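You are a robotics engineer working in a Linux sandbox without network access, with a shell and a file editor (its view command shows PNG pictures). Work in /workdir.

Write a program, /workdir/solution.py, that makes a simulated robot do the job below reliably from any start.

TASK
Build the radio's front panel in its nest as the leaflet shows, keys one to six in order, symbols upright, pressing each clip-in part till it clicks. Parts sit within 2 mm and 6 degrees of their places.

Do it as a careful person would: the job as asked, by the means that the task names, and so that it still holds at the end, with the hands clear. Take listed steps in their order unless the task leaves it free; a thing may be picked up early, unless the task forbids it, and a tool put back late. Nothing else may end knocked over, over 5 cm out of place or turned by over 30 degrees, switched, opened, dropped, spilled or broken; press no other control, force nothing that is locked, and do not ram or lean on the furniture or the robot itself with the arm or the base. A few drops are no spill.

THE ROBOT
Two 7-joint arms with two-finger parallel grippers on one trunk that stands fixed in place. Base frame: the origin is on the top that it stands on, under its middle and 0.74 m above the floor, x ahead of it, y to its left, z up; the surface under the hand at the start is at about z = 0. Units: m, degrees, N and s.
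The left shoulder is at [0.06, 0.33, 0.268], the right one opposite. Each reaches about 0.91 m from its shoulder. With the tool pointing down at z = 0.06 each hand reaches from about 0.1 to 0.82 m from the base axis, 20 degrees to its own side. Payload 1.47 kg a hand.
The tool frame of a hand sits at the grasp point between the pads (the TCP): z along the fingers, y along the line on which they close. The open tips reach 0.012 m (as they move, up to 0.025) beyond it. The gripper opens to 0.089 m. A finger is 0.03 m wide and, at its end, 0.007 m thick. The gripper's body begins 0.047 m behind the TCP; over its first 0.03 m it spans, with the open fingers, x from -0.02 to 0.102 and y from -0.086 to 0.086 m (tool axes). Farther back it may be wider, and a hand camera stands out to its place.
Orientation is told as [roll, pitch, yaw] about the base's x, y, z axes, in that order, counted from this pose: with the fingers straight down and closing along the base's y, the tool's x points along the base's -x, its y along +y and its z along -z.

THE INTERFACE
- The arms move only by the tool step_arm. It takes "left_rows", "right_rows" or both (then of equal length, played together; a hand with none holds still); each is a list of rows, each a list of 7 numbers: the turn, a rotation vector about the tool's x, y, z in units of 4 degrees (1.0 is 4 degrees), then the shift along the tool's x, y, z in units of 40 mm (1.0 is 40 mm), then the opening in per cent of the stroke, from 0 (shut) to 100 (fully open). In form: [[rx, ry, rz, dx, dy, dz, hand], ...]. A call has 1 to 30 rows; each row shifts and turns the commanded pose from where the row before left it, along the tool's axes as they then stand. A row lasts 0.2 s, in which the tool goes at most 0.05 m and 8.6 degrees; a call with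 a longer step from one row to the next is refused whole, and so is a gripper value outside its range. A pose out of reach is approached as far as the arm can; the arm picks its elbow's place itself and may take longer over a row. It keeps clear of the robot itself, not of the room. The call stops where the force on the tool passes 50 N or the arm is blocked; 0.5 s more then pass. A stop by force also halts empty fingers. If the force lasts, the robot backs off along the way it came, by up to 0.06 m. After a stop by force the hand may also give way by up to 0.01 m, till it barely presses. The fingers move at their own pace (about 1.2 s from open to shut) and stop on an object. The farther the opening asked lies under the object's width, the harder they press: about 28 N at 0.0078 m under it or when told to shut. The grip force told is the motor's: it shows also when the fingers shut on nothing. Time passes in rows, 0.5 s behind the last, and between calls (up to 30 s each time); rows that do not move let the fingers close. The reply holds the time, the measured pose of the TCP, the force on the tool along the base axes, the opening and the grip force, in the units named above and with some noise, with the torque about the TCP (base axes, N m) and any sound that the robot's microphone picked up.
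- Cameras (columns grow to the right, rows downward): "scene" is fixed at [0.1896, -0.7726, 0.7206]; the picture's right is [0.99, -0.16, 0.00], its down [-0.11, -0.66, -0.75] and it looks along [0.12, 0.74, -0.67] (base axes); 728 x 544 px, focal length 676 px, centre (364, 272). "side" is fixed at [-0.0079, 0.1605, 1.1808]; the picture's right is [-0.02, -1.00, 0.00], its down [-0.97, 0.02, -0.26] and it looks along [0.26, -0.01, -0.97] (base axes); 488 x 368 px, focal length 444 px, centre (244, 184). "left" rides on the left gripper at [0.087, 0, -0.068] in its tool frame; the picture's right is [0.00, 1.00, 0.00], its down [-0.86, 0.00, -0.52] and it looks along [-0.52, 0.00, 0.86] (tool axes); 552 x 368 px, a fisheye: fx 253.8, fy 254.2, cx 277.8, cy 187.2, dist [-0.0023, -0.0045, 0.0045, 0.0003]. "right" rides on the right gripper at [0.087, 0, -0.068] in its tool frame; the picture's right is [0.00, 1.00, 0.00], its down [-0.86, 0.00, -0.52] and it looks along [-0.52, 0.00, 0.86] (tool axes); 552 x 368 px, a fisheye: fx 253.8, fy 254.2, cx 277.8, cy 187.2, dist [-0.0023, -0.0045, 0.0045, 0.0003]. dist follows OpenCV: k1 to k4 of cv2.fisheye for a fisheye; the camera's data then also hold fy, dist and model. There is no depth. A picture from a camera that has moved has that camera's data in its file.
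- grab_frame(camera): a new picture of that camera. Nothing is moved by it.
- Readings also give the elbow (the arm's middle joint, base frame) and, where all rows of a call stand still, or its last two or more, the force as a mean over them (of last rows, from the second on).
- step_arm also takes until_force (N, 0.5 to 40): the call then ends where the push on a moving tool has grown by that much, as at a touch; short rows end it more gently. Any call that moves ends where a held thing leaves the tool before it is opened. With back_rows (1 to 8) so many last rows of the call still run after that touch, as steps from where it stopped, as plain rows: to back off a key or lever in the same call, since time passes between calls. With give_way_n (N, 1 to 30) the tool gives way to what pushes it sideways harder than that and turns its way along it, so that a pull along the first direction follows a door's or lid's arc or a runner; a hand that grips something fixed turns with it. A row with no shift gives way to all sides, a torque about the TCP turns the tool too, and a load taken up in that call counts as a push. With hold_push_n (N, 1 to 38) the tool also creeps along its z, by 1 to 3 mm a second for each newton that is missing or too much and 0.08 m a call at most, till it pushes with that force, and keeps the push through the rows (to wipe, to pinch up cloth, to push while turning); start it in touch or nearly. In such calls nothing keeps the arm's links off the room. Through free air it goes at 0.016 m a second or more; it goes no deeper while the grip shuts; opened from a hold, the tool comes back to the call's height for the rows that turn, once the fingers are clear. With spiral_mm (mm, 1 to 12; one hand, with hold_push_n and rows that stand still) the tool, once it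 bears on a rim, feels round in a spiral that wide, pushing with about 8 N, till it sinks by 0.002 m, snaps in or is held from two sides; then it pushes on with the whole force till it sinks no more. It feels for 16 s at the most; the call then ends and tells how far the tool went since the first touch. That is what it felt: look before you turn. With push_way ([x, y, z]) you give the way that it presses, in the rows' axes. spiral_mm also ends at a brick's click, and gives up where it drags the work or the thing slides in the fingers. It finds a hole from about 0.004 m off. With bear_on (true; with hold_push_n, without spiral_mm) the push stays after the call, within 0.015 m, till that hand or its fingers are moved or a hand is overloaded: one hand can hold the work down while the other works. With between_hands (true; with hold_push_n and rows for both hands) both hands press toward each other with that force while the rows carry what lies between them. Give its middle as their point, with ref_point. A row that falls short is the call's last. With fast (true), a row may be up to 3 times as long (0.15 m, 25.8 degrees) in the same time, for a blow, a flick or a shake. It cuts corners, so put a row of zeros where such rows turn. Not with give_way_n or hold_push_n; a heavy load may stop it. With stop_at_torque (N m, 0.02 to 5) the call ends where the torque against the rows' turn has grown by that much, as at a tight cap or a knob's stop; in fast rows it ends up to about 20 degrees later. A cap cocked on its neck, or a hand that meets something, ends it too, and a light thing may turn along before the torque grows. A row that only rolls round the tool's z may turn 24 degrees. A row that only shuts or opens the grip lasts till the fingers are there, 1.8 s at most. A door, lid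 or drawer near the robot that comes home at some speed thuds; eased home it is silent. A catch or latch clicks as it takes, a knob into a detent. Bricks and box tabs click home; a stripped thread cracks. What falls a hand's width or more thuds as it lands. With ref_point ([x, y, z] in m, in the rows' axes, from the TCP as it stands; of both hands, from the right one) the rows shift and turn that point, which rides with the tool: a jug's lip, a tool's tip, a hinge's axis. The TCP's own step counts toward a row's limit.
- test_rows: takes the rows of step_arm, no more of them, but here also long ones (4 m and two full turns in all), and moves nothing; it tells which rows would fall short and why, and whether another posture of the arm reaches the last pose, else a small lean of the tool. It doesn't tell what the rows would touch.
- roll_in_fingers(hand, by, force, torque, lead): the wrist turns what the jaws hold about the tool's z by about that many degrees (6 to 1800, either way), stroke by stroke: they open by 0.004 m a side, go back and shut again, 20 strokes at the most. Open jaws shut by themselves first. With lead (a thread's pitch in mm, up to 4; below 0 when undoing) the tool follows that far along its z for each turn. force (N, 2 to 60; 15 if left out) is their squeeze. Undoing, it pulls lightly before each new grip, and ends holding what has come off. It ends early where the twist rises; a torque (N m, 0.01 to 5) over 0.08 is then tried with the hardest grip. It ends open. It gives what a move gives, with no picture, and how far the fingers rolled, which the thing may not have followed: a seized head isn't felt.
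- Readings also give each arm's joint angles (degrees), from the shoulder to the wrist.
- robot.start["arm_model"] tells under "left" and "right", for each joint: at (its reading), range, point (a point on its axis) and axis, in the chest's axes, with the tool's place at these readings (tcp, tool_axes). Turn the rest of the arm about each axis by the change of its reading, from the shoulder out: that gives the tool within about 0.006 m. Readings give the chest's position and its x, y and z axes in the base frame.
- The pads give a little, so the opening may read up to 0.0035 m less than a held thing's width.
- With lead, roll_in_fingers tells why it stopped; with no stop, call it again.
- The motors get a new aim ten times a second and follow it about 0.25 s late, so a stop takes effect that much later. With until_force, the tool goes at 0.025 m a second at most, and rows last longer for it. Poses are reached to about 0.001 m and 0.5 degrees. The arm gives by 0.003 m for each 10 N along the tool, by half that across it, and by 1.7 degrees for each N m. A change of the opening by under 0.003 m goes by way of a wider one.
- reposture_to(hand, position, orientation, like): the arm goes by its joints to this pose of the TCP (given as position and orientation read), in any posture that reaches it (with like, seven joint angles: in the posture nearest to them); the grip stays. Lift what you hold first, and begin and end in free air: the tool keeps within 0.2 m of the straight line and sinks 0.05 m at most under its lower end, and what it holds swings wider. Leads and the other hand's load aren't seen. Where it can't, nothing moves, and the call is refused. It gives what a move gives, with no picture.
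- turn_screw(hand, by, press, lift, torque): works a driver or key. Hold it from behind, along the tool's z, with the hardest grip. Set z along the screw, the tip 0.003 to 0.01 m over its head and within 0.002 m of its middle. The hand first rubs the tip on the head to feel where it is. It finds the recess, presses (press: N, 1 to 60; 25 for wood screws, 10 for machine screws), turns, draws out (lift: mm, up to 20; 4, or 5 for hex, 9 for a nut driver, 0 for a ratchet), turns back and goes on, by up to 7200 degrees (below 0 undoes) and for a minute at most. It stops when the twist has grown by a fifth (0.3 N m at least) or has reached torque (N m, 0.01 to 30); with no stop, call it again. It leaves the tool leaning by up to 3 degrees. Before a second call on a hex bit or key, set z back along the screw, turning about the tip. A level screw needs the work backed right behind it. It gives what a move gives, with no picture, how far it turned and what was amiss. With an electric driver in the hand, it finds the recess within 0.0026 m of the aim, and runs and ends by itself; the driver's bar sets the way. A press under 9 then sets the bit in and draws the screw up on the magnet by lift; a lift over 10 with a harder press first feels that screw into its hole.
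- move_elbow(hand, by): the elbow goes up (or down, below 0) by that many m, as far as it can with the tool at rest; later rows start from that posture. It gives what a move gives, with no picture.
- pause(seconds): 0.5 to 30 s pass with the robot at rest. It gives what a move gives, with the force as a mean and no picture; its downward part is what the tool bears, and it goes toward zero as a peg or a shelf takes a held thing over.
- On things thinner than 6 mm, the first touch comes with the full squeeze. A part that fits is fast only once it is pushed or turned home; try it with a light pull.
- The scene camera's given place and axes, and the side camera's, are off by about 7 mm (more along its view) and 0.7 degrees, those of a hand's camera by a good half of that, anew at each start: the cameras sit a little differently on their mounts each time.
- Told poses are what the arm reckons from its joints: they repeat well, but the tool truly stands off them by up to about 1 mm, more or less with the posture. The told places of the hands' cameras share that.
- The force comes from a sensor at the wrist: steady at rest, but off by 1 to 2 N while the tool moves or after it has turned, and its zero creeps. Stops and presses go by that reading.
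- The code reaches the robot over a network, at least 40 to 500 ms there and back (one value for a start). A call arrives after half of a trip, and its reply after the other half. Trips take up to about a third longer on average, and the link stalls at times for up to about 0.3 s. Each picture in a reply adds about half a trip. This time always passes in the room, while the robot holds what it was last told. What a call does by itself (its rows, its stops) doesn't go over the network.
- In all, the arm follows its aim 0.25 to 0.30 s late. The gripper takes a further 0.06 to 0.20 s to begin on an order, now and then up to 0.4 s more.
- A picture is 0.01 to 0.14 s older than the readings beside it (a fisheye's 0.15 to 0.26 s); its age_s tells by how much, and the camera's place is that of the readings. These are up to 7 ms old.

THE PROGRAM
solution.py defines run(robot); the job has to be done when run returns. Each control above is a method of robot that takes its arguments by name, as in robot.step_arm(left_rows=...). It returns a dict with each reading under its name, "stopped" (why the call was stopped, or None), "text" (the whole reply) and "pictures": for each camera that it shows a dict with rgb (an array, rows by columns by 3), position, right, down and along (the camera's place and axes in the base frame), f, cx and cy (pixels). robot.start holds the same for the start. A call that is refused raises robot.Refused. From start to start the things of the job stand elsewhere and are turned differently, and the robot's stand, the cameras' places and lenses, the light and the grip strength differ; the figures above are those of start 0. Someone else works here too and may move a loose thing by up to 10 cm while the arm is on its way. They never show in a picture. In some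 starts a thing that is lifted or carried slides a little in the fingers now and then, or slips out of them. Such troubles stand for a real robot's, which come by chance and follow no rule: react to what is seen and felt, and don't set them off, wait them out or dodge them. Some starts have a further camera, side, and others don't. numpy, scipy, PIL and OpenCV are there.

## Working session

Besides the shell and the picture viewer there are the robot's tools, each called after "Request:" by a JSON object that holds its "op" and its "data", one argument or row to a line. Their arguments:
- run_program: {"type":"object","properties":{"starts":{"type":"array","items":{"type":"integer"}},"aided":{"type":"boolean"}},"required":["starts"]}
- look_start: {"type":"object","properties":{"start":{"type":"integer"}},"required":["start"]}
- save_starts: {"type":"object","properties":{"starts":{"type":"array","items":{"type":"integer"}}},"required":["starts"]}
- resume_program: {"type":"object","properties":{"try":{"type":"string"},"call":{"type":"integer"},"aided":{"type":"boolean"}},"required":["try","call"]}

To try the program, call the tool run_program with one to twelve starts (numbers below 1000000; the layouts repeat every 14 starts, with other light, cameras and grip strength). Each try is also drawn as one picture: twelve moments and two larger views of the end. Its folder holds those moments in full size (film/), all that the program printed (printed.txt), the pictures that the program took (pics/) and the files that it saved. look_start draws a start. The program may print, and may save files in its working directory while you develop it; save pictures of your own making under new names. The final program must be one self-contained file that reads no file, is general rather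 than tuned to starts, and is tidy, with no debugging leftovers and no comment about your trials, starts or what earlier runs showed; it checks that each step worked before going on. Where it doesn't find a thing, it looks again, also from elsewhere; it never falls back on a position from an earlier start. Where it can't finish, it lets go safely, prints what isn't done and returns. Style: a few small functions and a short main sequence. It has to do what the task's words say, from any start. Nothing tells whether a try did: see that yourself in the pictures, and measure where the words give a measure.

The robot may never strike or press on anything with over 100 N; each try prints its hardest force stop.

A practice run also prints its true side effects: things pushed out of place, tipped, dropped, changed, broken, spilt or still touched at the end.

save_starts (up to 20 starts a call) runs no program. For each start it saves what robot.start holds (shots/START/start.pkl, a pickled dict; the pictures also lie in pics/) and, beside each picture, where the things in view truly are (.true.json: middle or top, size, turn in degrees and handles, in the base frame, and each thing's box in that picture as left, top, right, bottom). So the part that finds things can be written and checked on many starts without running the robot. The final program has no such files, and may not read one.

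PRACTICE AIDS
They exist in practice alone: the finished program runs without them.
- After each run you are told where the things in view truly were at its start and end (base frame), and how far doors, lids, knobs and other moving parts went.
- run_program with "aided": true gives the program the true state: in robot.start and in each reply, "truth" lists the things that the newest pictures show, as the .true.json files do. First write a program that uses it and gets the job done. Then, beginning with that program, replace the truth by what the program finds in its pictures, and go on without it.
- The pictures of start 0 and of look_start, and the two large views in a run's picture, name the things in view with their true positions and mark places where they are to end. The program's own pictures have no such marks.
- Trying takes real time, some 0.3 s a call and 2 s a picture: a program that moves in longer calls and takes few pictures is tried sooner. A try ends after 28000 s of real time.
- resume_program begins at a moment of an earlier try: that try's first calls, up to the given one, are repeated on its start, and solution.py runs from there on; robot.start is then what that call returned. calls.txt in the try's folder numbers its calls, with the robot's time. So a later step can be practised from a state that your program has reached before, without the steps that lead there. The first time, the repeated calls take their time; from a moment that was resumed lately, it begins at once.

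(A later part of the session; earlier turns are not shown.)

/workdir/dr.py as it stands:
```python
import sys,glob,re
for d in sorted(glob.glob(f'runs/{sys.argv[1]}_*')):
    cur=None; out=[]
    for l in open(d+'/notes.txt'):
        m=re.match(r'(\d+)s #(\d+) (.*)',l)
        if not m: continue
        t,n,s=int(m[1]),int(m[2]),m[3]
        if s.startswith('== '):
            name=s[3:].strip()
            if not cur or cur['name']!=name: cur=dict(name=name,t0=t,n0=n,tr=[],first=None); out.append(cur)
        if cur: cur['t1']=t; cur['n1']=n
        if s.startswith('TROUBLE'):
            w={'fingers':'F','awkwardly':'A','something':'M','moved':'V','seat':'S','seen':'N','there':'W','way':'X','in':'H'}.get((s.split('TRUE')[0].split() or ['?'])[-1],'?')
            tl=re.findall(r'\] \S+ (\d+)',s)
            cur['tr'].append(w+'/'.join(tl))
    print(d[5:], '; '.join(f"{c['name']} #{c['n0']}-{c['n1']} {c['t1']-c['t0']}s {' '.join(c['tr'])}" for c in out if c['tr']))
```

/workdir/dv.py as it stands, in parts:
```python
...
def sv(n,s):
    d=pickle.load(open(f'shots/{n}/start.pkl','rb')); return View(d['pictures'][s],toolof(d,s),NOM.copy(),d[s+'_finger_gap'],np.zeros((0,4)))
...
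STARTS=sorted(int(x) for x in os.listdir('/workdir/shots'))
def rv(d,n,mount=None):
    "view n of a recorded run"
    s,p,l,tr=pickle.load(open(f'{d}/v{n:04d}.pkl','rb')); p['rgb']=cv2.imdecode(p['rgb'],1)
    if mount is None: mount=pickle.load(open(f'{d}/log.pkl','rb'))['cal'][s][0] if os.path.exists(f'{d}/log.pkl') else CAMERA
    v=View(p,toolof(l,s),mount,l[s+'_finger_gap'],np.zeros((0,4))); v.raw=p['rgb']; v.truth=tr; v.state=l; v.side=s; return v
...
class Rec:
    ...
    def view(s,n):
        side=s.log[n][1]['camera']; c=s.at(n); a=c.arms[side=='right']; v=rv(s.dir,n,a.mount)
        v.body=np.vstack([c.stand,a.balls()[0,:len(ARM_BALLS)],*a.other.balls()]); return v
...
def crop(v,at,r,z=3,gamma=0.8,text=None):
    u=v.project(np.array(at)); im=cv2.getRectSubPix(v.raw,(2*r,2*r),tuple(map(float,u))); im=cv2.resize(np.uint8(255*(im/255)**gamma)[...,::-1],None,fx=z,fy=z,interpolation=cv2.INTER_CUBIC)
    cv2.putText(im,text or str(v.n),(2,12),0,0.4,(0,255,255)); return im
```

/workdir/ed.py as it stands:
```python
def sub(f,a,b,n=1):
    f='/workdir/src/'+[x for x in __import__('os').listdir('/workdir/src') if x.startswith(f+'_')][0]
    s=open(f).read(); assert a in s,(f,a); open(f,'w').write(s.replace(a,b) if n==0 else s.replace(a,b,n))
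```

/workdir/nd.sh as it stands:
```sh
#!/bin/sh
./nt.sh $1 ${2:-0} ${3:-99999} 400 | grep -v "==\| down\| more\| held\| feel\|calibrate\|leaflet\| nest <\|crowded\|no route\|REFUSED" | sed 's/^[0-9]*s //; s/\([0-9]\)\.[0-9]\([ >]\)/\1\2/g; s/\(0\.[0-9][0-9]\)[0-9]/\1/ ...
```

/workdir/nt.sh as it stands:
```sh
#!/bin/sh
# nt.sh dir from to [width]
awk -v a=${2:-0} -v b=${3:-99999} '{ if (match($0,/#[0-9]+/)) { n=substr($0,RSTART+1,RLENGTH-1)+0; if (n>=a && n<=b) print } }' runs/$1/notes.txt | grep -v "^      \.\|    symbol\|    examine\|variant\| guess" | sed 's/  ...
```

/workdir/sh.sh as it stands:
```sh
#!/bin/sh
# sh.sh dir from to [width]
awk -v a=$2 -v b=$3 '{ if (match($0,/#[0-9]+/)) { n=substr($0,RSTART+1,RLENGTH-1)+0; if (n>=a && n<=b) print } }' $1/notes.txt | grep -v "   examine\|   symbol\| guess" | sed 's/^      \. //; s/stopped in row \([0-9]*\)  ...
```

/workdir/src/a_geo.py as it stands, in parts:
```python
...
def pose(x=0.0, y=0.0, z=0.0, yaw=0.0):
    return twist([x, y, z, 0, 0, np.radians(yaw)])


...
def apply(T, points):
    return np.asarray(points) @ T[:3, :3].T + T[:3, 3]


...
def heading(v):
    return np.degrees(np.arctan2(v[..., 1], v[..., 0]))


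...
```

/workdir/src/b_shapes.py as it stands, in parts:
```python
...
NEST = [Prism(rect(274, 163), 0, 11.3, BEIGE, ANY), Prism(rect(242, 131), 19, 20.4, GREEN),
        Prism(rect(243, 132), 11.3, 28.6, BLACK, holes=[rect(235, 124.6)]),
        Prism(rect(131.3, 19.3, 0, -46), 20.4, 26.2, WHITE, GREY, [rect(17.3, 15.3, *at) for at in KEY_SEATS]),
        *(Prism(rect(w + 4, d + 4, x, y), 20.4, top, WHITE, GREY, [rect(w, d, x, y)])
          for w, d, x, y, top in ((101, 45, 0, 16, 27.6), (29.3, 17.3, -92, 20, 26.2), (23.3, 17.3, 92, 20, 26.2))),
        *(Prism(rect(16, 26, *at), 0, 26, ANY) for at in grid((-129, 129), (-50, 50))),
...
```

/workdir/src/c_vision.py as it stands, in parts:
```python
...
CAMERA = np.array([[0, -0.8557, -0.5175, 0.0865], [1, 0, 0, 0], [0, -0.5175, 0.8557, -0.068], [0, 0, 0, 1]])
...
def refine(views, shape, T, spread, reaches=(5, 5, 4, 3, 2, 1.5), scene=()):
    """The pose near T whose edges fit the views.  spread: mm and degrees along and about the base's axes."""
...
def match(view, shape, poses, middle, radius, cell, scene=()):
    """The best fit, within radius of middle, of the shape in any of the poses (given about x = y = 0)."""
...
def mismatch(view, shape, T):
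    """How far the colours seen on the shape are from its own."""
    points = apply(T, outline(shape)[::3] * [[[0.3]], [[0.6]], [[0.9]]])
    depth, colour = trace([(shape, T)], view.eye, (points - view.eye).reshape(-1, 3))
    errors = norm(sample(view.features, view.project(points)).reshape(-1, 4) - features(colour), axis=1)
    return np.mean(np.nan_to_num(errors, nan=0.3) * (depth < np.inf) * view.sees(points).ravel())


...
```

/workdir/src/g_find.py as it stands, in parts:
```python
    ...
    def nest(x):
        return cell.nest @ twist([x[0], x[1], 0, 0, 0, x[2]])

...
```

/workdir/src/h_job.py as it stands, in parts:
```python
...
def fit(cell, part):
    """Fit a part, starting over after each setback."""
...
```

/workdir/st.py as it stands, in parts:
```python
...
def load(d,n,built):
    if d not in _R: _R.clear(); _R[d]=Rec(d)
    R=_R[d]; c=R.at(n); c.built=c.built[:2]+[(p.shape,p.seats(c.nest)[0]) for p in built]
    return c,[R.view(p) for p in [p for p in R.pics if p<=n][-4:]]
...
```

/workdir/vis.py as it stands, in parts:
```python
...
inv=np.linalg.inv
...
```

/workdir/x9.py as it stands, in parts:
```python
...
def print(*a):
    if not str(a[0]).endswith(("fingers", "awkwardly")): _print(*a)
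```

Request:
{"op": "run_program", "data": {
  "starts": [268,270,271,272,276,279],
  "aided": true
}}

```text
start 268: the program ran to its end; ended at 40 s after 30 calls; force stops 0; side effects: none; picture: runs/032_start268/film.png
truly, at the start (base frame, m): white light guide middle [0.4, -0.118, 0.008], turned -89.0 degrees; silver knob ring middle [0.164, 0.352, 0.004], turned -138.0 degrees; silver knob ring middle [0.251, 0.559, 0.004], turned -37.0 degrees; display middle [0.067, -0.109, 0.007], turned 60.0 degrees; number one key middle [0.139, 0.024, 0.01], turned -176.0 degrees; number two key middle [0.331, 0.004, 0.01], turned -98.0 degrees; number three key middle [0.207, -0.082, 0.01], turned -92.0 degrees; number four key middle [0.278, -0.057, 0.01], turned -66.0 degrees; number five key middle [0.348, -0.095, 0.01], turned -93.0 degrees; number six key middle [0.239, -0.105, 0.01], turned -83.0 degrees; red power key middle [0.267, -0.188, 0.01], turned -117.0 degrees; blue eject key middle [0.206, -0.164, 0.01], turned -74.0 degrees; black bezel middle [0.367, 0.465, 0.009], turned -90.0 degrees; silver slot trim middle [0.386, 0.02, 0.006], turned -105.0 degrees; black fascia knob middle [0.512, -0.306, 0.01], turned 180.0 degrees; black fascia knob middle [0.479, -0.122, 0.01], turned 3.0 degrees
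truly, at the end (base frame, m): white light guide middle [0.4, -0.118, 0.008], turned -89.0 degrees; silver knob ring middle [0.164, 0.352, 0.004], turned -138.0 degrees; silver knob ring middle [0.251, 0.559, 0.004], turned -37.0 degrees; display middle [0.067, -0.109, 0.007], turned 60.0 degrees; number one key middle [0.139, 0.024, 0.01], turned -176.0 degrees; number two key middle [0.331, 0.004, 0.01], turned -98.0 degrees; number three key middle [0.207, -0.082, 0.01], turned -92.0 degrees; number four key middle [0.278, -0.057, 0.01], turned -66.0 degrees; number five key middle [0.348, -0.095, 0.01], turned -93.0 degrees; number six key middle [0.239, -0.105, 0.01], turned -83.0 degrees; red power key middle [0.267, -0.188, 0.01], turned -117.0 degrees; blue eject key middle [0.206, -0.164, 0.01], turned -74.0 degrees; black bezel middle [0.367, 0.465, 0.009], turned -90.0 degrees; silver slot trim middle [0.386, 0.02, 0.006], turned -105.0 degrees; black fascia knob middle [0.512, -0.306, 0.01], turned 180.0 degrees; black fascia knob middle [0.479, -0.122, 0.01], turned 3.0 degrees
Traceback (most recent call last):
  File "solution.py", line 1633, in run
    globals().get("dev_main", _run)(_Spy(robot))
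    ~~~~~~~~~~~~~~~~~~~~~~~~~~~~~~~^^^^^^^^^^^^^
  File "solution.py", line 1673, in dev_main
    cell = Cell(robot); set_up(cell); fitted = []
                        ~~~~~~^^^^^^
  File "solution.py", line 1493, in set_up
    calibrate(cell, arm)
    ~~~~~~~~~^^^^^^^^^^^
  File "solution.py", line 1074, in calibrate
    raise Trouble("the nest does not look as it should")
<run_path>.Trouble: the nest does not look as it should

dev: robot time 39.8 real 78 cpu 14 MB 229

start 270: the program ran to its end; ended at 2308 s after 1162 calls; force stops 0; side effects: none; picture: runs/032_start270/film.png
truly, at the start (base frame, m): white light guide middle [0.39, -0.199, 0.012], turned -87.0 degrees; silver knob ring middle [0.137, 0.212, 0.004], turned -174.0 degrees; silver knob ring middle [0.426, 0.321, 0.004], turned -35.0 degrees; display middle [0.098, -0.128, 0.007], turned -136.0 degrees; number one key middle [0.179, -0.006, 0.01], turned -161.0 degrees; number two key middle [0.214, -0.003, 0.01], turned -111.0 degrees; number three key middle [0.354, -0.079, 0.01], turned -111.0 degrees; number four key middle [0.142, -0.014, 0.01], turned -58.0 degrees; number five key middle [0.219, -0.143, 0.01], turned -69.0 degrees; number six key middle [0.288, -0.026, 0.01], turned -75.0 degrees; red power key middle [0.204, -0.216, 0.01], turned -108.0 degrees; blue eject key middle [0.306, -0.227, 0.01], turned -99.0 degrees; black bezel middle [0.548, 0.467, 0.009], turned 13.0 degrees; silver slot trim middle [0.284, 0.441, 0.006], turned -168.0 degrees; black fascia knob middle [0.374, -0.029, 0.01], turned 151.0 degrees; black fascia knob middle [0.466, -0.271, 0.01], turned -47.0 degrees
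truly, at the end (base frame, m): white light guide middle [0.303, 0.17, 0.022], turned -90.0 degrees; silver knob ring middle [0.255, 0.266, 0.038], turned -151.0 degrees; silver knob ring middle [0.255, 0.074, 0.038], turned -69.0 degrees; display middle [0.303, 0.17, 0.031], turned -90.0 degrees; number one key middle [0.132, 0.28, 0.007], turned -110.0 degrees; number two key middle [0.241, 0.203, 0.03], turned -90.0 degrees; number three key middle [0.241, 0.181, 0.03], turned -89.0 degrees; number four key middle [0.241, 0.159, 0.03], turned -89.0 degrees; number five key middle [0.126, 0.121, 0.008], turned -45.0 degrees; number six key middle [0.241, 0.115, 0.03], turned -90.0 degrees; red power key middle [0.307, 0.262, 0.03], turned -90.0 degrees; blue eject key middle [0.307, 0.078, 0.03], turned -89.0 degrees; black bezel middle [0.287, 0.17, 0.037], turned -90.0 degrees; silver slot trim middle [0.34, 0.17, 0.04], turned 90.0 degrees; black fascia knob middle [0.255, 0.074, 0.048], turned -75.0 degrees; black fascia knob middle [0.255, 0.266, 0.048], turned 120.0 degrees
key 1: it has been moved
key 1: it has been moved
key 1: it is hemmed in
key 1: the fingers met something
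key 1: the fingers met something
key 1: the fingers met something
key 1: it is hemmed in
key 1: the fingers met something
key 1: it is hemmed in
the key 1 could not be fitted
key 5: the fingers met something
key 5: the fingers met something
key 5: the fingers met something
key 5: no hand can get there
key 5: the fingers met something
key 5: it is hemmed in
key 5: the fingers met something
key 5: it is hemmed in
the key 5 could not be fitted
dev: robot time 2307.8 real 2721 cpu 509 MB 506

start 271: the program ran to its end; ended at 40 s after 30 calls; force stops 0; side effects: none; picture: runs/032_start271/film.png
truly, at the start (base frame, m): white light guide middle [0.394, -0.193, 0.012], turned -91.0 degrees; silver knob ring middle [0.14, 0.263, 0.004], turned -141.0 degrees; silver knob ring middle [0.242, 0.541, 0.004], turned -147.0 degrees; display middle [0.382, -0.075, 0.007], turned 89.0 degrees; number one key middle [0.4, 0.046, 0.01], turned -94.0 degrees; number two key middle [0.219, -0.033, 0.01], turned -84.0 degrees; number three key middle [0.194, -0.12, 0.01], turned -110.0 degrees; number four key middle [0.161, 0.119, 0.01], turned -89.0 degrees; number five key middle [0.235, -0.132, 0.01], turned -95.0 degrees; number six key middle [0.259, -0.019, 0.01], turned -103.0 degrees; red power key middle [0.305, -0.096, 0.01], turned -93.0 degrees; blue eject key middle [0.26, -0.229, 0.01], turned -71.0 degrees; black bezel middle [0.451, 0.414, 0.009], turned 7.0 degrees; silver slot trim middle [0.284, 0.692, 0.006], turned 132.0 degrees; black fascia knob middle [0.244, -0.296, 0.01], turned 149.0 degrees; black fascia knob middle [0.512, -0.277, 0.01], turned 121.0 degrees
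truly, at the end (base frame, m): white light guide middle [0.394, -0.193, 0.012], turned -91.0 degrees; silver knob ring middle [0.14, 0.263, 0.004], turned -141.0 degrees; silver knob ring middle [0.242, 0.541, 0.004], turned -147.0 degrees; display middle [0.382, -0.075, 0.007], turned 89.0 degrees; number one key middle [0.4, 0.046, 0.01], turned -94.0 degrees; number two key middle [0.219, -0.033, 0.01], turned -84.0 degrees; number three key middle [0.194, -0.12, 0.01], turned -110.0 degrees; number four key middle [0.161, 0.119, 0.01], turned -89.0 degrees; number five key middle [0.235, -0.132, 0.01], turned -95.0 degrees; number six key middle [0.259, -0.019, 0.01], turned -103.0 degrees; red power key middle [0.305, -0.096, 0.01], turned -93.0 degrees; blue eject key middle [0.26, -0.229, 0.01], turned -71.0 degrees; black bezel middle [0.451, 0.414, 0.009], turned 7.0 degrees; silver slot trim middle [0.284, 0.692, 0.006], turned 132.0 degrees; black fascia knob middle [0.244, -0.296, 0.01], turned 149.0 degrees; black fascia knob middle [0.512, -0.277, 0.01], turned 121.0 degrees
Traceback (most recent call last):
  File "solution.py", line 1633, in run
    globals().get("dev_main", _run)(_Spy(robot))
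    ~~~~~~~~~~~~~~~~~~~~~~~~~~~~~~~^^^^^^^^^^^^^
  File "solution.py", line 1673, in dev_main
    cell = Cell(robot); set_up(cell); fitted = []
                        ~~~~~~^^^^^^
  File "solution.py", line 1493, in set_up
    calibrate(cell, arm)
    ~~~~~~~~~^^^^^^^^^^^
  File "solution.py", line 1074, in calibrate
    raise Trouble("the nest does not look as it should")
<run_path>.Trouble: the nest does not look as it should

dev: robot time 39.8 real 75 cpu 14 MB 229

start 272: the program ran to its end; ended at 1215 s after 649 calls; force stops 0; side effects: none; picture: runs/032_start272/film.png
truly, at the start (base frame, m): white light guide middle [0.609, -0.3, 0.007], turned -21.0 degrees; silver knob ring middle [0.44, -0.047, 0.004], turned -89.0 degrees; silver knob ring middle [0.112, -0.234, 0.004], turned 83.0 degrees; display middle [0.331, -0.471, 0.007], turned 33.0 degrees; number one key middle [0.517, -0.262, 0.01], turned -121.0 degrees; number two key middle [0.425, -0.35, 0.01], turned -33.0 degrees; number three key middle [0.478, -0.272, 0.01], turned -30.0 degrees; number four key middle [0.254, -0.339, 0.01], turned 36.0 degrees; number five key middle [0.387, -0.408, 0.01], turned -76.0 degrees; number six key middle [0.539, -0.213, 0.01], turned -10.0 degrees; red power key middle [0.568, -0.443, 0.01], turned -24.0 degrees; blue eject key middle [0.458, -0.472, 0.01], turned -61.0 degrees; black bezel middle [0.155, 0.124, 0.009], turned -66.0 degrees; silver slot trim middle [-0.056, -0.095, 0.006], turned 96.0 degrees; black fascia knob middle [0.233, -0.286, 0.01], turned 106.0 degrees; black fascia knob middle [0.551, -0.53, 0.01], turned -168.0 degrees
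truly, at the end (base frame, m): white light guide middle [0.306, -0.16, 0.022], turned -45.0 degrees; silver knob ring middle [0.205, -0.127, 0.038], turned -97.0 degrees; silver knob ring middle [0.34, -0.262, 0.038], turned 36.0 degrees; display middle [0.306, -0.16, 0.031], turned -45.0 degrees; number one key middle [0.223, -0.165, 0.03], turned -45.0 degrees; number two key middle [0.239, -0.181, 0.03], turned -45.0 degrees; number three key middle [0.255, -0.197, 0.03], turned -45.0 degrees; number four key middle [0.27, -0.212, 0.03], turned -45.0 degrees; number five key middle [0.286, -0.228, 0.03], turned -46.0 degrees; number six key middle [0.301, -0.243, 0.03], turned -45.0 degrees; red power key middle [0.244, -0.093, 0.03], turned -45.0 degrees; blue eject key middle [0.374, -0.223, 0.03], turned -45.0 degrees; black bezel middle [0.295, -0.172, 0.037], turned -45.0 degrees; silver slot trim middle [0.332, -0.134, 0.04], turned 135.0 degrees; black fascia knob middle [0.34, -0.262, 0.048], turned -74.0 degrees; black fascia knob middle [0.204, -0.127, 0.048], turned 148.0 degrees
dev: robot time 1215.0 real 1530 cpu 264 MB 381

start 276: the program ran to its end; ended at 761 s after 380 calls; force stops 0; side effects: none; picture: runs/032_start276/film.png
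truly, at the start (base frame, m): white light guide middle [0.364, -0.189, 0.012], turned -90.0 degrees; silver knob ring middle [0.195, 0.613, 0.004], turned 1.0 degrees; silver knob ring middle [0.167, 0.328, 0.004], turned 166.0 degrees; display middle [0.422, -0.01, 0.007], turned -111.0 degrees; number one key middle [0.163, -0.057, 0.01], turned 96.0 degrees; number two key middle [0.415, 0.078, 0.01], turned -93.0 degrees; number three key middle [0.355, -0.019, 0.01], turned -86.0 degrees; number four key middle [0.32, -0.003, 0.01], turned -74.0 degrees; number five key middle [0.21, -0.12, 0.01], turned -138.0 degrees; number six key middle [0.329, -0.085, 0.01], turned -70.0 degrees; red power key middle [0.257, -0.145, 0.01], turned -70.0 degrees; blue eject key middle [0.202, -0.18, 0.01], turned -90.0 degrees; black bezel middle [0.363, 0.444, 0.009], turned -169.0 degrees; silver slot trim middle [0.34, 0.655, 0.006], turned -126.0 degrees; black fascia knob middle [0.502, -0.125, 0.01], turned -22.0 degrees; black fascia knob middle [0.104, 0.015, 0.01], turned 176.0 degrees
truly, at the end (base frame, m): white light guide middle [0.303, 0.18, 0.026], turned -90.0 degrees; silver knob ring middle [0.195, 0.613, 0.004], turned 1.0 degrees; silver knob ring middle [0.167, 0.328, 0.004], turned 166.0 degrees; display middle [0.422, -0.01, 0.007], turned -111.0 degrees; number one key middle [0.163, -0.057, 0.01], turned 96.0 degrees; number two key middle [0.415, 0.078, 0.01], turned -93.0 degrees; number three key middle [0.355, -0.019, 0.01], turned -86.0 degrees; number four key middle [0.32, -0.003, 0.01], turned -74.0 degrees; number five key middle [0.21, -0.12, 0.01], turned -138.0 degrees; number six key middle [0.329, -0.085, 0.01], turned -70.0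 degrees; red power key middle [0.257, -0.145, 0.01], turned -70.0 degrees; blue eject key middle [0.202, -0.18, 0.01], turned -90.0 degrees; black bezel middle [0.363, 0.444, 0.009], turned -169.0 degrees; silver slot trim middle [0.34, 0.655, 0.006], turned -126.0 degrees; black fascia knob middle [0.502, -0.125, 0.01], turned -22.0 degrees; black fascia knob middle [0.104, 0.015, 0.01], turned 176.0 degrees
light guide: it is hemmed in
light guide: it is hemmed in
light guide: it is hemmed in
light guide: it is hemmed in
the light guide could not be fitted
dev: robot time 760.8 real 920 cpu 149 MB 405

start 279: the program ran to its end; ended at 2394 s after 1235 calls; force stops 0; side effects: none; picture: runs/032_start279/film.png
truly, at the start (base frame, m): white light guide middle [0.624, -0.362, 0.012], turned -55.0 degrees; silver knob ring middle [-0.069, -0.06, 0.004], turned -172.0 degrees; silver knob ring middle [-0.046, 0.225, 0.004], turned 177.0 degrees; display middle [0.414, -0.093, 0.007], turned 163.0 degrees; number one key middle [0.389, -0.403, 0.01], turned -44.0 degrees; number two key middle [0.512, -0.253, 0.01], turned -58.0 degrees; number three key middle [0.447, -0.307, 0.01], turned -16.0 degrees; number four key middle [0.411, -0.321, 0.01], turned -15.0 degrees; number five key middle [0.394, -0.478, 0.01], turned -155.0 degrees; number six key middle [0.372, -0.345, 0.01], turned -21.0 degrees; red power key middle [0.495, -0.387, 0.01], turned -15.0 degrees; blue eject key middle [0.534, -0.32, 0.01], turned -38.0 degrees; black bezel middle [0.13, 0.096, 0.009], turned 150.0 degrees; silver slot trim middle [-0.037, -0.155, 0.006], turned 17.0 degrees; black fascia knob middle [0.569, -0.488, 0.01], turned -12.0 degrees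; black fascia knob middle [0.608, -0.255, 0.01], turned -52.0 degrees
truly, at the end (base frame, m): white light guide middle [0.306, -0.16, 0.022], turned -45.0 degrees; silver knob ring middle [0.204, -0.127, 0.038], turned 57.0 degrees; silver knob ring middle [0.34, -0.262, 0.038], turned 7.0 degrees; display middle [0.306, -0.16, 0.031], turned -45.0 degrees; number one key middle [0.223, -0.165, 0.03], turned -45.0 degrees; number two key middle [0.239, -0.181, 0.03], turned -45.0 degrees; number three key middle [0.255, -0.197, 0.03], turned -45.0 degrees; number four key middle [0.27, -0.212, 0.03], turned -45.0 degrees; number five key middle [0.286, -0.228, 0.03], turned -45.0 degrees; number six key middle [0.301, -0.243, 0.03], turned -45.0 degrees; red power key middle [0.244, -0.093, 0.03], turned -45.0 degrees; blue eject key middle [0.374, -0.223, 0.03], turned -45.0 degrees; black bezel middle [0.295, -0.172, 0.037], turned -45.0 degrees; silver slot trim middle [0.332, -0.134, 0.04], turned 135.0 degrees; black fascia knob middle [0.255, -0.34, 0.015], turned 139.0 degrees; black fascia knob middle [0.204, -0.127, 0.048], turned -36.0 degrees
left ring: no hand can get there
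right knob: it is not to be seen
right knob: it is not to be seen
right knob: it is not to be seen
right knob: it is not to be seen
right knob: it is not to be seen
right knob: it is not to be seen
right knob: it is not to be seen
right knob: 
the right knob could not be fitted
dev: robot time 2393.7 real 3026 cpu 616 MB 494
```

```bash
cd /workdir && grep -v "^      \." runs/032_start268/notes.txt | head -6;  grep -v "^      \." runs/032_start271/notes.txt | head -6; grep -h " calibrate " runs/0{2[0-9],3[0-9]}*/notes.txt | awk '{print $NF}' | sort -n | tr '\n' ' ' | cut -c1-500; cat > t23.py <<'E'
from dv import *
ims=[]
for d in ('032_start268','032_start271'):
    fs=sorted(glob.glob(f'runs/{d}/v*.pkl')); row=[]
    for f in fs[:3]:
        v=rv('runs/'+d,int(f[-8:-4]),CAMERA); row.append(cv2.resize(v.raw[...,::-1],None,fx=.8,fy=.8))
    ims.append(np.hstack(row))
cv2.imwrite('v/a.png',np.vstack(ims))
E
python3 t23.py
```

```text
3s #4 nest <291.8 166.8 0.0 | 0.0 0.0 -90.0> 0.927
24s #18 calibrate left <286.9 169.2 0.0 | 0.0 0.0 89.7> [ 4.13  1.44 -8.92  0.48 -6.37 -0.73] 0.508
40s #30 calibrate left <287.0 169.7 0.0 | 0.0 0.0 90.0> [ 4.55  1.74 -8.91 -0.57 -5.51 -5.26] 0.551
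Traceback (most recent call last):
  File "solution.py", line 1633, in run
    globals().get("dev_main", _run)(_Spy(robot))
2s #4 nest <295.4 167.0 0.0 | 0.0 0.0 -90.0> 0.947
24s #18 calibrate left <286.6 169.8 0.0 | 0.0 0.0 89.8> [ 0.61 -3.27 -9.01  0.75  0.42  1.3 ] 0.528
40s #30 calibrate left <286.6 169.8 0.0 | 0.0 0.0 89.8> [ 0.62 -2.99 -8.92  1.9   0.56  0.78] 0.553
Traceback (most recent call last):
  File "solution.py", line 1633, in run
    globals().get("dev_main", _run)(_Spy(robot))
0.422 0.463 0.508 0.528 0.551 0.553 0.736 0.736 0.761 0.762 0.764 0.766 0.770 0.775 0.776 0.777 0.778 0.783 0.785 0.785 0.791 0.791 0.793 0.796 0.797 0.798 0.800 0.802 0.804 0.805 0.805 0.807 0.815 0.821 0.821 0.821 0.822 0.824 0.825 0.825 0.826 0.826 0.827 0.828 0.829 0.831 0.833 0.833 0.836 0.836 0.837 0.838 0.838 0.838 0.839 0.840 0.841 0.842 0.842 0.842 0.843 0.845 0.845 0.845 0.845 0.846 0.846 0.847 0.848 0.850 0.850 0.850 0.851 0.851 0.852 0.852 0.854 0.854 0.855 0.855 0.856 0.856 0.857 0.
```

View /workdir/v/a.png

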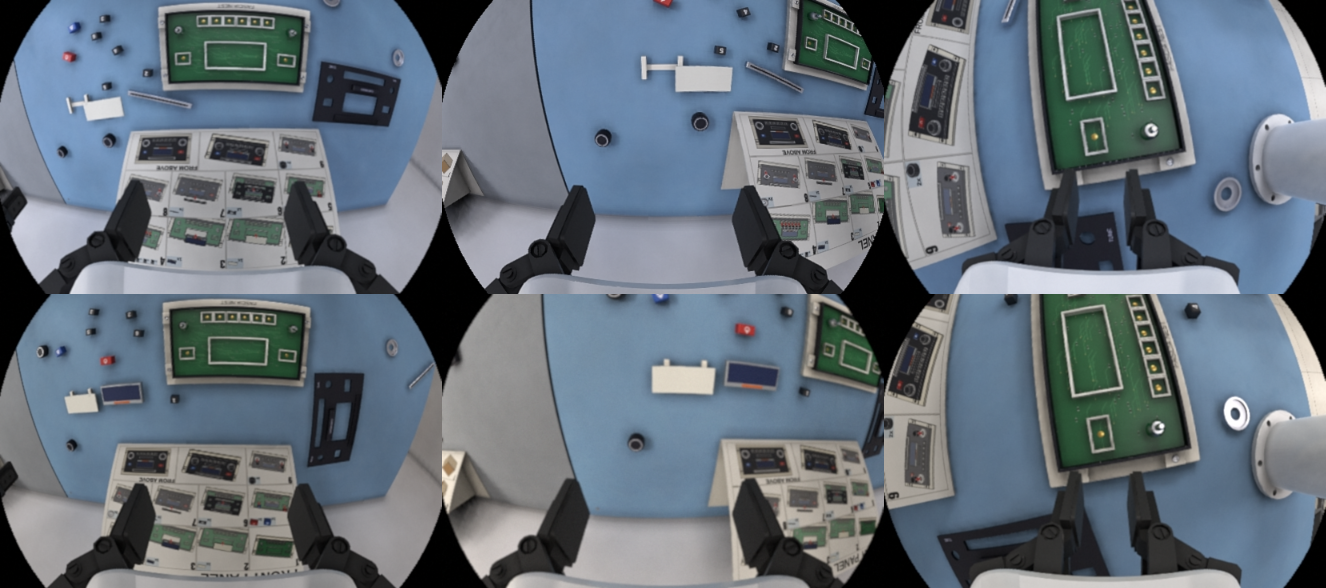

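```bash
cd /workdir && grep -l " calibrate .* 0.4[26][23]$" runs/*/notes.txt; ls shots | wc -l; grep -h " calibrate " runs/0{2[0-9],3[0-9]}*/notes.txt | python3 -c "
import sys,re,numpy as np
np.set_printoptions(precision=1,suppress=True)
X=np.array([re.findall(r'-?\d+\.?\d*',l[l.index('['):]) for l in sys.stdin],float); X=X[X[:,6]>.6]; print(len(X),X.mean(0),X.std(0),abs(X).max(0))"
```

```text
runs/022_start143/notes.txt
24
108 [ 0.   0.2 -0.2 -0.3 -0.6 -0.1  0.8] [2.3 2.3 4.3 4.6 5.2 5.  0. ] [ 7.6  5.2 11.9 12.9 16.  12.4  0.9]
```

Request:
{"op": "save_starts", "data": {
  "starts": [2000,2001,2002,2003,2004,2005,2006,2007,2008,2009,2010,2011,2012,2013,2014,2015,2016,2017,2018,2019]
}}

```text
shots/2000: start.pkl, pics/000_scene.true.json, pics/000_right.true.json, pics/000_left.true.json, pics/000_side.true.json
shots/2001: start.pkl, pics/000_scene.true.json, pics/000_right.true.json, pics/000_left.true.json, pics/000_side.true.json
shots/2002: start.pkl, pics/000_scene.true.json, pics/000_right.true.json, pics/000_left.true.json, pics/000_side.true.json
shots/2003: start.pkl, pics/000_scene.true.json, pics/000_right.true.json, pics/000_left.true.json, pics/000_side.true.json
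shots/2004: start.pkl, pics/000_scene.true.json, pics/000_right.true.json, pics/000_left.true.json, pics/000_side.true.json
shots/2005: start.pkl, pics/000_scene.true.json, pics/000_right.true.json, pics/000_left.true.json, pics/000_side.true.json
shots/2006: start.pkl, pics/000_scene.true.json, pics/000_right.true.json, pics/000_left.true.json, pics/000_side.true.json
shots/2007: start.pkl, pics/000_scene.true.json, pics/000_right.true.json, pics/000_left.true.json, pics/000_side.true.json
shots/2008: start.pkl, pics/000_scene.true.json, pics/000_right.true.json, pics/000_left.true.json, pics/000_side.true.json
shots/2009: start.pkl, pics/000_scene.true.json, pics/000_right.true.json, pics/000_left.true.json, pics/000_side.true.json
shots/2010: start.pkl, pics/000_scene.true.json, pics/000_right.true.json, pics/000_left.true.json, pics/000_side.true.json
shots/2011: start.pkl, pics/000_scene.true.json, pics/000_right.true.json, pics/000_left.true.json, pics/000_side.true.json
shots/2012: start.pkl, pics/000_scene.true.json, pics/000_right.true.json, pics/000_left.true.json, pics/000_side.true.json
shots/2013: start.pkl, pics/000_scene.true.json, pics/000_right.true.json, pics/000_left.true.json, pics/000_side.true.json
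shots/2014: start.pkl, pics/000_scene.true.json, pics/000_right.true.json, pics/000_left.true.json, pics/000_side.true.json
shots/2015: start.pkl, pics/000_scene.true.json, pics/000_right.true.json, pics/000_left.true.json, pics/000_side.true.json
shots/2016: start.pkl, pics/000_scene.true.json, pics/000_right.true.json, pics/000_left.true.json, pics/000_side.true.json
shots/2017: start.pkl, pics/000_scene.true.json, pics/000_right.true.json, pics/000_left.true.json, pics/000_side.true.json
shots/2018: start.pkl, pics/000_scene.true.json, pics/000_right.true.json, pics/000_left.true.json, pics/000_side.true.json
shots/2019: start.pkl, pics/000_scene.true.json, pics/000_right.true.json, pics/000_left.true.json, pics/000_side.true.json
```

```bash
cd /workdir && grep "calibrate\| nest <" runs/022_start143/notes.txt; cat > t29.py <<'E'
from dv import *
items=[('s%d'%n,[sv(n,s) for s in ('left','right')]) for n in STARTS]
for d in sorted(glob.glob('/workdir/runs/0[23]*')):
    if os.path.exists(d+'/v0002.pkl') and os.path.exists(d+'/v0004.pkl'): items.append((d[-12:],[rv(d,n,CAMERA) for n in (2,4)]))
k=int(sys.argv[1]); out=[]
for name,vs in items[k::2]:
    (nest,score),v=max(zip(map(spot_nest,vs),vs),key=lambda f:f[0][1])
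    true=pose(0.287,0.170,0,-90) if nest[1,3]>0 else pose(0.295,-0.1715,0,-45)
    ok=nest[:3,0]@true[:3,0]>0
    good=nest if ok else nest@pose(yaw=180)
    a=[refine([v],NEST,good@pose(yaw=y),(10,10,0,0,0,5),(6,4,3,2)) for y in (0,180)]
    b=[refine([v],NEST,good@pose(yaw=y),(10,10,8,1,1,5),(6,4,3,2)) for y in (0,180)]
    m=[match(v,NEST,[pose(yaw=heading(f[0][:3,0]))],f[0][:3,3]*[1,1,0],0.012,0.003)[1] for f in a]
    mm=[mismatch(v,NEST,f[0]) for f in b]
    out.append((name,score,ok,a[0][1]-a[1][1],b[0][1]-b[1][1],m[0]-m[1],mm[1]-mm[0],1000*norm((a[0][0]-true)[:2,3]),1000*norm((b[0][0]-true)[:2,3])))
pickle.dump(out,open(f'/tmp/n{k}.pkl','wb'))
E
(python3 t29.py 0 & python3 t29.py 1; wait); python3 - <<'E'
import pickle,numpy as np
np.set_printoptions(precision=3,suppress=True,linewidth=200)
o=pickle.load(open('/tmp/n0.pkl','rb'))+pickle.load(open('/tmp/n1.pkl','rb')); X=np.array([r[1:] for r in o],float)
print(len(X)); print(np.percentile(X,[0,2,10,50,90,100],axis=0)); print(X.mean(0)/X.std(0))
E
```

```text
3s #4 nest <294.4 164.7 0.0 | 0.0 0.0 -90.0> 0.927
29s #18 calibrate left <290.5 164.1 0.0 | 0.0 0.0 -93.5> [  6.94   5.46  -3.2    0.23 -34.18  55.75] 0.463
47s #30 calibrate left <293.5 167.0 0.0 | 0.0 0.0 -86.8> [ -0.29   0.28  -6.13  -1.81  31.35 -43.72] 0.422
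101
[[ 0.848  1.    -0.042 -0.002  0.033  0.079  0.787  0.621]
 [ 0.877  1.    -0.009  0.051  0.035  0.082  1.072  0.901]
 [ 0.891  1.     0.036  0.07   0.041  0.1    2.162  1.902]
 [ 0.927  1.     0.112  0.118  0.057  0.151  4.998  4.448]
 [ 0.959  1.     0.207  0.271  0.077  0.22   8.493  7.658]
 [ 0.966  1.     0.325  0.344  0.084  0.263 13.02  10.434]]
[36.075    inf  1.677  1.877  4.491  3.404  2.063  2.135]<stdin>:4: RuntimeWarning: divide by zero encountered in divide
```

```bash
cd /workdir && python3 - <<'E'
from ed import sub
sub('g','''            return max((refine([view], NEST, nest @ pose(yaw=yaw), (10, 10, 0, 0, 0, 5), (6, 4, 3, 2))
                        for yaw in (0, 180)), key=lambda fit: fit[1])[0]
''','''            return refine([view], NEST, nest, (10, 10, 0, 0, 0, 5), (6, 4, 3, 2))[0]
''')
E
grep -h " leaflet <" runs/0{2[2-9],3[0-9]}*/notes.txt | awk '{print $NF}' | sort -n | head -8 | tr '\n' ' '; python3 dr.py 032; ./nd.sh 032_start276 30 380 150 | grep "hover\|!!\|study\|nest s\|DROP" | grep -v skip | head -20
```

```text
0.865 0.867 0.869 0.870 0.875 0.878 0.880 0.881 032_start268 
032_start270 light guide #35-110 141s F180; key 1 #127-413 627s F90 V90 V90 H90 M90 M90 M90 H90 M90 H90 F90 F90; key 5 #470-736 562s F90 A90 M90 M90 M90 W90 M90 H90 M90 H90 F90 F90; bezel #804-861 135s F0; right ring #904-958 83s F0/3; left knob #958-1018 124s F0/0; right knob #1018-1140 229s F180/0 A85/0 A0/0
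032_start271 
032_start272 key 4 #177-295 224s F90 A90 A0; slot trim #387-459 141s F0; left knob #510-594 160s F0/85 A0/0; right knob #594-649 98s F0/0
032_start276 light guide #35-380 699s F5 F5 F5 H5 F5 H5 F5 H5 F5 H5 F5 F5
032_start279 light guide #34-140 210s F0; key 1 #158-344 375s F90 A90 A90 A0; bezel #474-531 132s F0; left ring #556-587 53s W0/0; right knob #631-1226 1164s F180/0 N180/0 N180/0 N180/0 N180/0 N180/0 N180/0 N180/0 ?180/0 A88/0 F88/0 F88/0
#53 study <363 -189 11|-2 0 90> 0.92 0.60 0 0 T[ 364 -189 12] -90 0
#57 hover <363 -189 11|-2 0 91> 0.88 right <-0 -0 20 | 0 0 180> 1.963 True T[ 364 -189 12] -90 0
#62 DROP 0.88 0.13 <39 42 99|179 -0 -179>
#64 !! it is not in the fingers T[303 176 26] -90 5
#78 nest search <303 172 23|179 0 89> 0.80 T[303 176 26] -90 5
#90 study <302 175 26|-0 -4 91> 0.82 0.64 0 0 T[303 176 26] -90 5
#95 hover <302 175 26|-0 -4 91> 1 right <30 -0 25 | 0 0 180> 67.604 True T[303 176 26] -90 5
#100 !! it is not in the fingers T[303 176 26] -90 5
#112 nest search <303 171 23|-179 0 -89> 0.81 T[303 176 26] -90 5
#124 study <302 175 26|-0 -4 91> 0.83 0.67 0 0 T[303 176 26] -90 5
#129 hover <302 175 26|-0 -4 91> 1 right <30 -0 25 | 0 0 -0> 61.032 True T[303 176 26] -90 5
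#134 !! it is not in the fingers T[303 176 26] -90 5
#146 nest search <302 171 23|-179 0 -89> 0.80 T[303 176 26] -90 5
#158 study <302 176 26|0 4 -89> 0.82 0.67 0 0 T[303 176 26] -90 5
#170 !! it is hemmed in T[303 176 26] -90 5
#182 nest search <302 171 23|0 0 -89> 0.81 T[303 176 26] -90 5
#194 study <303 176 25|-0 -4 90> 0.82 0.71 0 0 T[303 176 26] -90 5
#199 hover <303 176 25|-0 -4 90> 1 right <30 -0 26 | 0 0 180> 69.127 True T[303 176 26] -90 5
#204 !! it is not in the fingers T[303 176 26] -90 5
#216 nest search <303 176 26|178 -4 90> 0.81 T[303 176 26] -90 5
```

```bash
cd /workdir && ./nd.sh 032_start270 127 736 150 | grep "hover\|!!\|study\|DROP\|put down" | grep -v skip | cut -c1-125; ./nd.sh 032_start279 631 1226 170 | grep "hover\|!!\|study\|nest s\|DROP" | grep -v skip | sed 's/T\[ 204 -127 48\] -3. 0//' | awk 'NR<14 || NR>38'
```

```text
#134 hover <178 -6 9|0 0 -160> 0.95 right <6 0 34 | 0 0 0> 0.00 True T[179 -6 10] -161 0
#139 DROP 0.64 0.20 <24 -69 121|-179 0 155>
#141 !! it is not in the fingers T[127 262 7] -110 90
#171 study <126 260 6|97 -12 -22> 0.54 0.54 0.33 0.29 T[127 262 7] -110 90
#179 hover <127 260 6|97 -12 -22> 0.40 right <16 24 9 | 90 0 150> 0.37 False T[127 262 7] -110 90
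#185 !! it has been moved T[127 262 7] -110 90
#200 study <126 261 6|99 -11 -22> 0.55 0.51 0.35 0.33 T[127 262 7] -110 90
#208 hover <127 260 6|99 -11 -22> 0.43 right <16 24 9 | 90 0 150> 0.37 False T[127 262 7] -110 90
#214 !! it has been moved T[127 262 7] -110 90
#229 study <127 262 6|85 13 158> 0.53 0.54 0.34 0.35 T[127 262 7] -110 90
#241 !! it is hemmed in T[134 272 7] -109 90
#261 study <134 273 5|86 15 160> 0.57 0.54 0.33 0.33 T[134 272 7] -109 90
#269 hover <134 273 5|86 15 160> 0.58 right <-16 24 9 | -90 0 30> 0.37 False T[134 272 7] -109 90
#272 !! the fingers met something T[134 272 7] -109 90
#290 study <134 271 6|90 -0 -109> 0.56 0.96 0.47 0.46 T[134 272 7] -109 90
#294 hover <133 272 6|90 -0 -109> 0.81 left <0 24 -6 | 180 -60 90> 4.097 False T[134 272 7] -109 90
#297 !! the fingers met something T[134 272 7] -109 90
#312 study <133 271 6|104 -12 -23> 0.55 0.56 0.27 0.24 T[134 272 7] -109 90
#320 hover <133 271 6|104 -12 -20> 0.57 right <12 23 9 | 90 0 165> -0.49 False T[134 272 7] -109 90
#323 !! the fingers met something T[134 272 7] -109 90
#344 study <134 271 6|90 -0 -109> 0.53 0.93 0.44 0.41 T[134 272 7] -109 90
#362 !! it is hemmed in T[132 280 7] -110 90
#377 study <132 279 6|82 79 -115> 0.59 0.83 0.29 0.38 T[132 280 7] -110 90
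#381 hover <132 278 6|82 79 -116> 0.47 left <-26 0 -6 | 180 -60 180> 43.031 False T[132 280 7] -110 90
#384 !! the fingers met something T[132 280 7] -110 90
#399 study <131 279 7|73 80 -124> 0.60 0.81 0.33 0.38 T[132 280 7] -110 90
#413 !! it is hemmed in T[132 280 7] -110 90
#421 hover <213 -3 9|0 0 -111> 0.91 right <6 0 34 | 0 0 -0> 0.00 True T[214 -3 10] -111 0
#440 hover <352 -79 9|0 0 -110> 0.95 right <6 0 34 | 0 0 0> 0.00 True T[354 -79 10] -111 0
#459 hover <141 -14 9|0 0 -57> 0.95 right <6 0 34 | 0 0 -0> 0.26 True T[142 -14 10] -58 0
#477 hover <218 -143 9|0 0 -68> 0.93 right <6 -0 34 | 0 0 -0> 0.04 True T[ 219 -143 10] -69 0
#482 DROP 0.95 0.09 <53 -42 111|-179 0 -178>
#484 !! it is not in the fingers T[249 94 28] 24 90
#511 study <249 92 28|101 86 13> 0.74 0.57 0.38 0.45 T[249 94 28] 24 90
#516 hover <249 92 28|101 86 13> 1 left <-23 0 7 | -0 60 180> -21.348 False T[249 94 28] 24 90
#528 !! it lies awkwardly T[126 121 8] -45 90
#543 study <132 279 7|78 80 -120> 0.60 0.80 0.25 0.35 T[126 121 8] -45 90
#547 hover <130 279 7|78 80 -118> 0.52 left <-26 0 -6 | 180 -60 180> 37.968 False T[126 121 8] -45 90
#550 !! the fingers met something T[126 121 8] -45 90
#565 study <132 279 6|90 -0 -110> 0.60 0.92 0.28 0.41 T[126 121 8] -45 90
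#569 hover <131 279 6|90 -0 -108> 0.91 left <-0 24 -6 | 180 -60 90> 4.346 False T[126 121 8] -45 90
#572 !! the fingers met something T[126 121 8] -45 90
#587 study <132 279 6|88 -2 -109> 0.64 0.89 0.26 0.41 T[126 121 8] -45 90
#591 hover <131 279 6|88 -2 -108> 0.88 left <0 24 -6 | 180 -60 90> 4.605 False T[126 121 8] -45 90
#594 !! the fingers met something T[126 121 8] -45 90
#609 study <132 280 6|87 12 159> 0.59 0.56 0.30 0.34 T[126 121 8] -45 90
#611 !! no hand can get there T[126 121 8] -45 90
#628 study <131 279 6|100 -12 -22> 0.60 0.53 0.19 0.28 T[126 121 8] -45 90
#636 hover <132 280 6|100 -12 -27> 0.61 right <16 24 9 | 90 0 150> 0.62 False T[126 121 8] -45 90
#639 !! the fingers met something T[126 121 8] -45 90
#657 study <132 279 5|-127 -65 -165> 0.60 0.49 0.24 0.39 T[126 121 8] -45 90
#673 !! it is hemmed in T[126 121 8] -45 90
#688 study <131 279 6|100 -12 -21> 0.54 0.58 0.19 0.32 T[126 121 8] -45 90
#696 hover <132 280 6|100 -12 -27> 0.50 right <16 24 9 | 90 0 150> 0.51 False T[126 121 8] -45 90
#699 !! the fingers met something T[126 121 8] -45 90
#719 study <131 279 6|99 -10 -20> 0.59 0.51 0.21 0.35 T[126 121 8] -45 90
#736 !! it is hemmed in T[126 121 8] -45 90
#638 hover <568 -488 9|0 0 -2> 0.85 right <0 0 32 | 0 0 -126> 0.00 True T[ 569 -488 10] -12 0 
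#643 DROP 0.85 0.15 <137 -16 115|180 0 106>
#645 !! it is not in the fingers T[ 328 -227 44] 56 180 
#657 nest search <325 -219 48|93 -1 139> 0.12 T[ 328 -227 44] 56 180 
#687 !! it is not to be seen T[ 328 -227 44] 56 180 
#699 nest search <322 -217 49|15 -84 32> 0.13 T[ 328 -227 44] 56 180 
#711 study <322 -222 49|165 86 121> 0.14 0.54 0 0 T[ 328 -227 44] 56 180 
#711 nest search <285 -181 53|176 0 -44> 0.11 T[ 328 -227 44] 56 180 
#771 !! it is not to be seen T[ 328 -227 44] 56 180 
#783 nest search <329 -222 49|6 88 -121> 0.11 T[ 328 -227 44] 56 180 
#783 nest search <284 -180 53|-177 0 135> 0.09 T[ 328 -227 44] 56 180 
#783 nest search <248 -147 50|87 0 134> 0.10 T[ 328 -227 44] 56 180 
#842 !! it is not to be seen T[ 328 -227 44] 56 180 
#1226 !! it lies awkwardly T[ 255 -340 15] 139 88 
```

```bash
cd /workdir && cat > t23.py <<'E'
from dv import *
ims=[]
for d,ns,at in (('032_start270',(281,284,287,290),(0.134,0.272,0.007)),('032_start279',(702,705,708,711),(0.328,-0.227,0.044))):
    R=Rec(d); row=[]
    for n in [p for p in R.pics if p<=ns[-1]][-4:]:
        v=R.view(n); v.n=n; row.append(crop(v,at,50,3,0.6))
    ims.append(np.hstack(row)); print(apply(inv(R.cell.nest),at)*1000)
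cv2.imwrite('v/a.png',np.vstack(ims))
E
python3 t23.py; ./sh.sh runs/032_start270 294 297;  python3 - <<'E'
import pickle
s,p,l,tr=pickle.load(open('runs/032_start270/v0290.pkl','rb')); print([(t['name'],t['centre']) for t in tr if 'ring' in t['name']])
E
```

```text
[-102.2  -153.71    7.  ]
[ 62.56 -15.81  44.  ]
594s #294  hover <133.3 272.1 6.8 | 90.5 -0.4 -109.2> 0.817 left <0.0 24.2 -6.6 | 180.0 -60.0 90.0> 4.097 False  TRUE [134. 272.   7.] -109.0 90
#295 595.5 step l [151.4 266.4  61.2] [0.4, -29.7, 160.6] F[0.8, 1.2, 2.4] g25.5/0.1  
#296 598.0 step l [151.6 266.   36.2] [0.4, -29.7, 160.5] F[-0.7, 0.4, -0.2] g25.5/0.1  
#297 599.8 step l [177.3 257.2 108.8] [0.4, -29.6, 160.6] F[-0.3, 0.5, -0.7] g25.5/0.2  
600s #297 TROUBLE the fingers met something  TRUE [134. 272.   7.] -109.0 90
600s #297 == key 1 
[('silver knob ring', [0.137, 0.212, 0.004]), ('silver knob ring', [0.426, 0.321, 0.004])]
```

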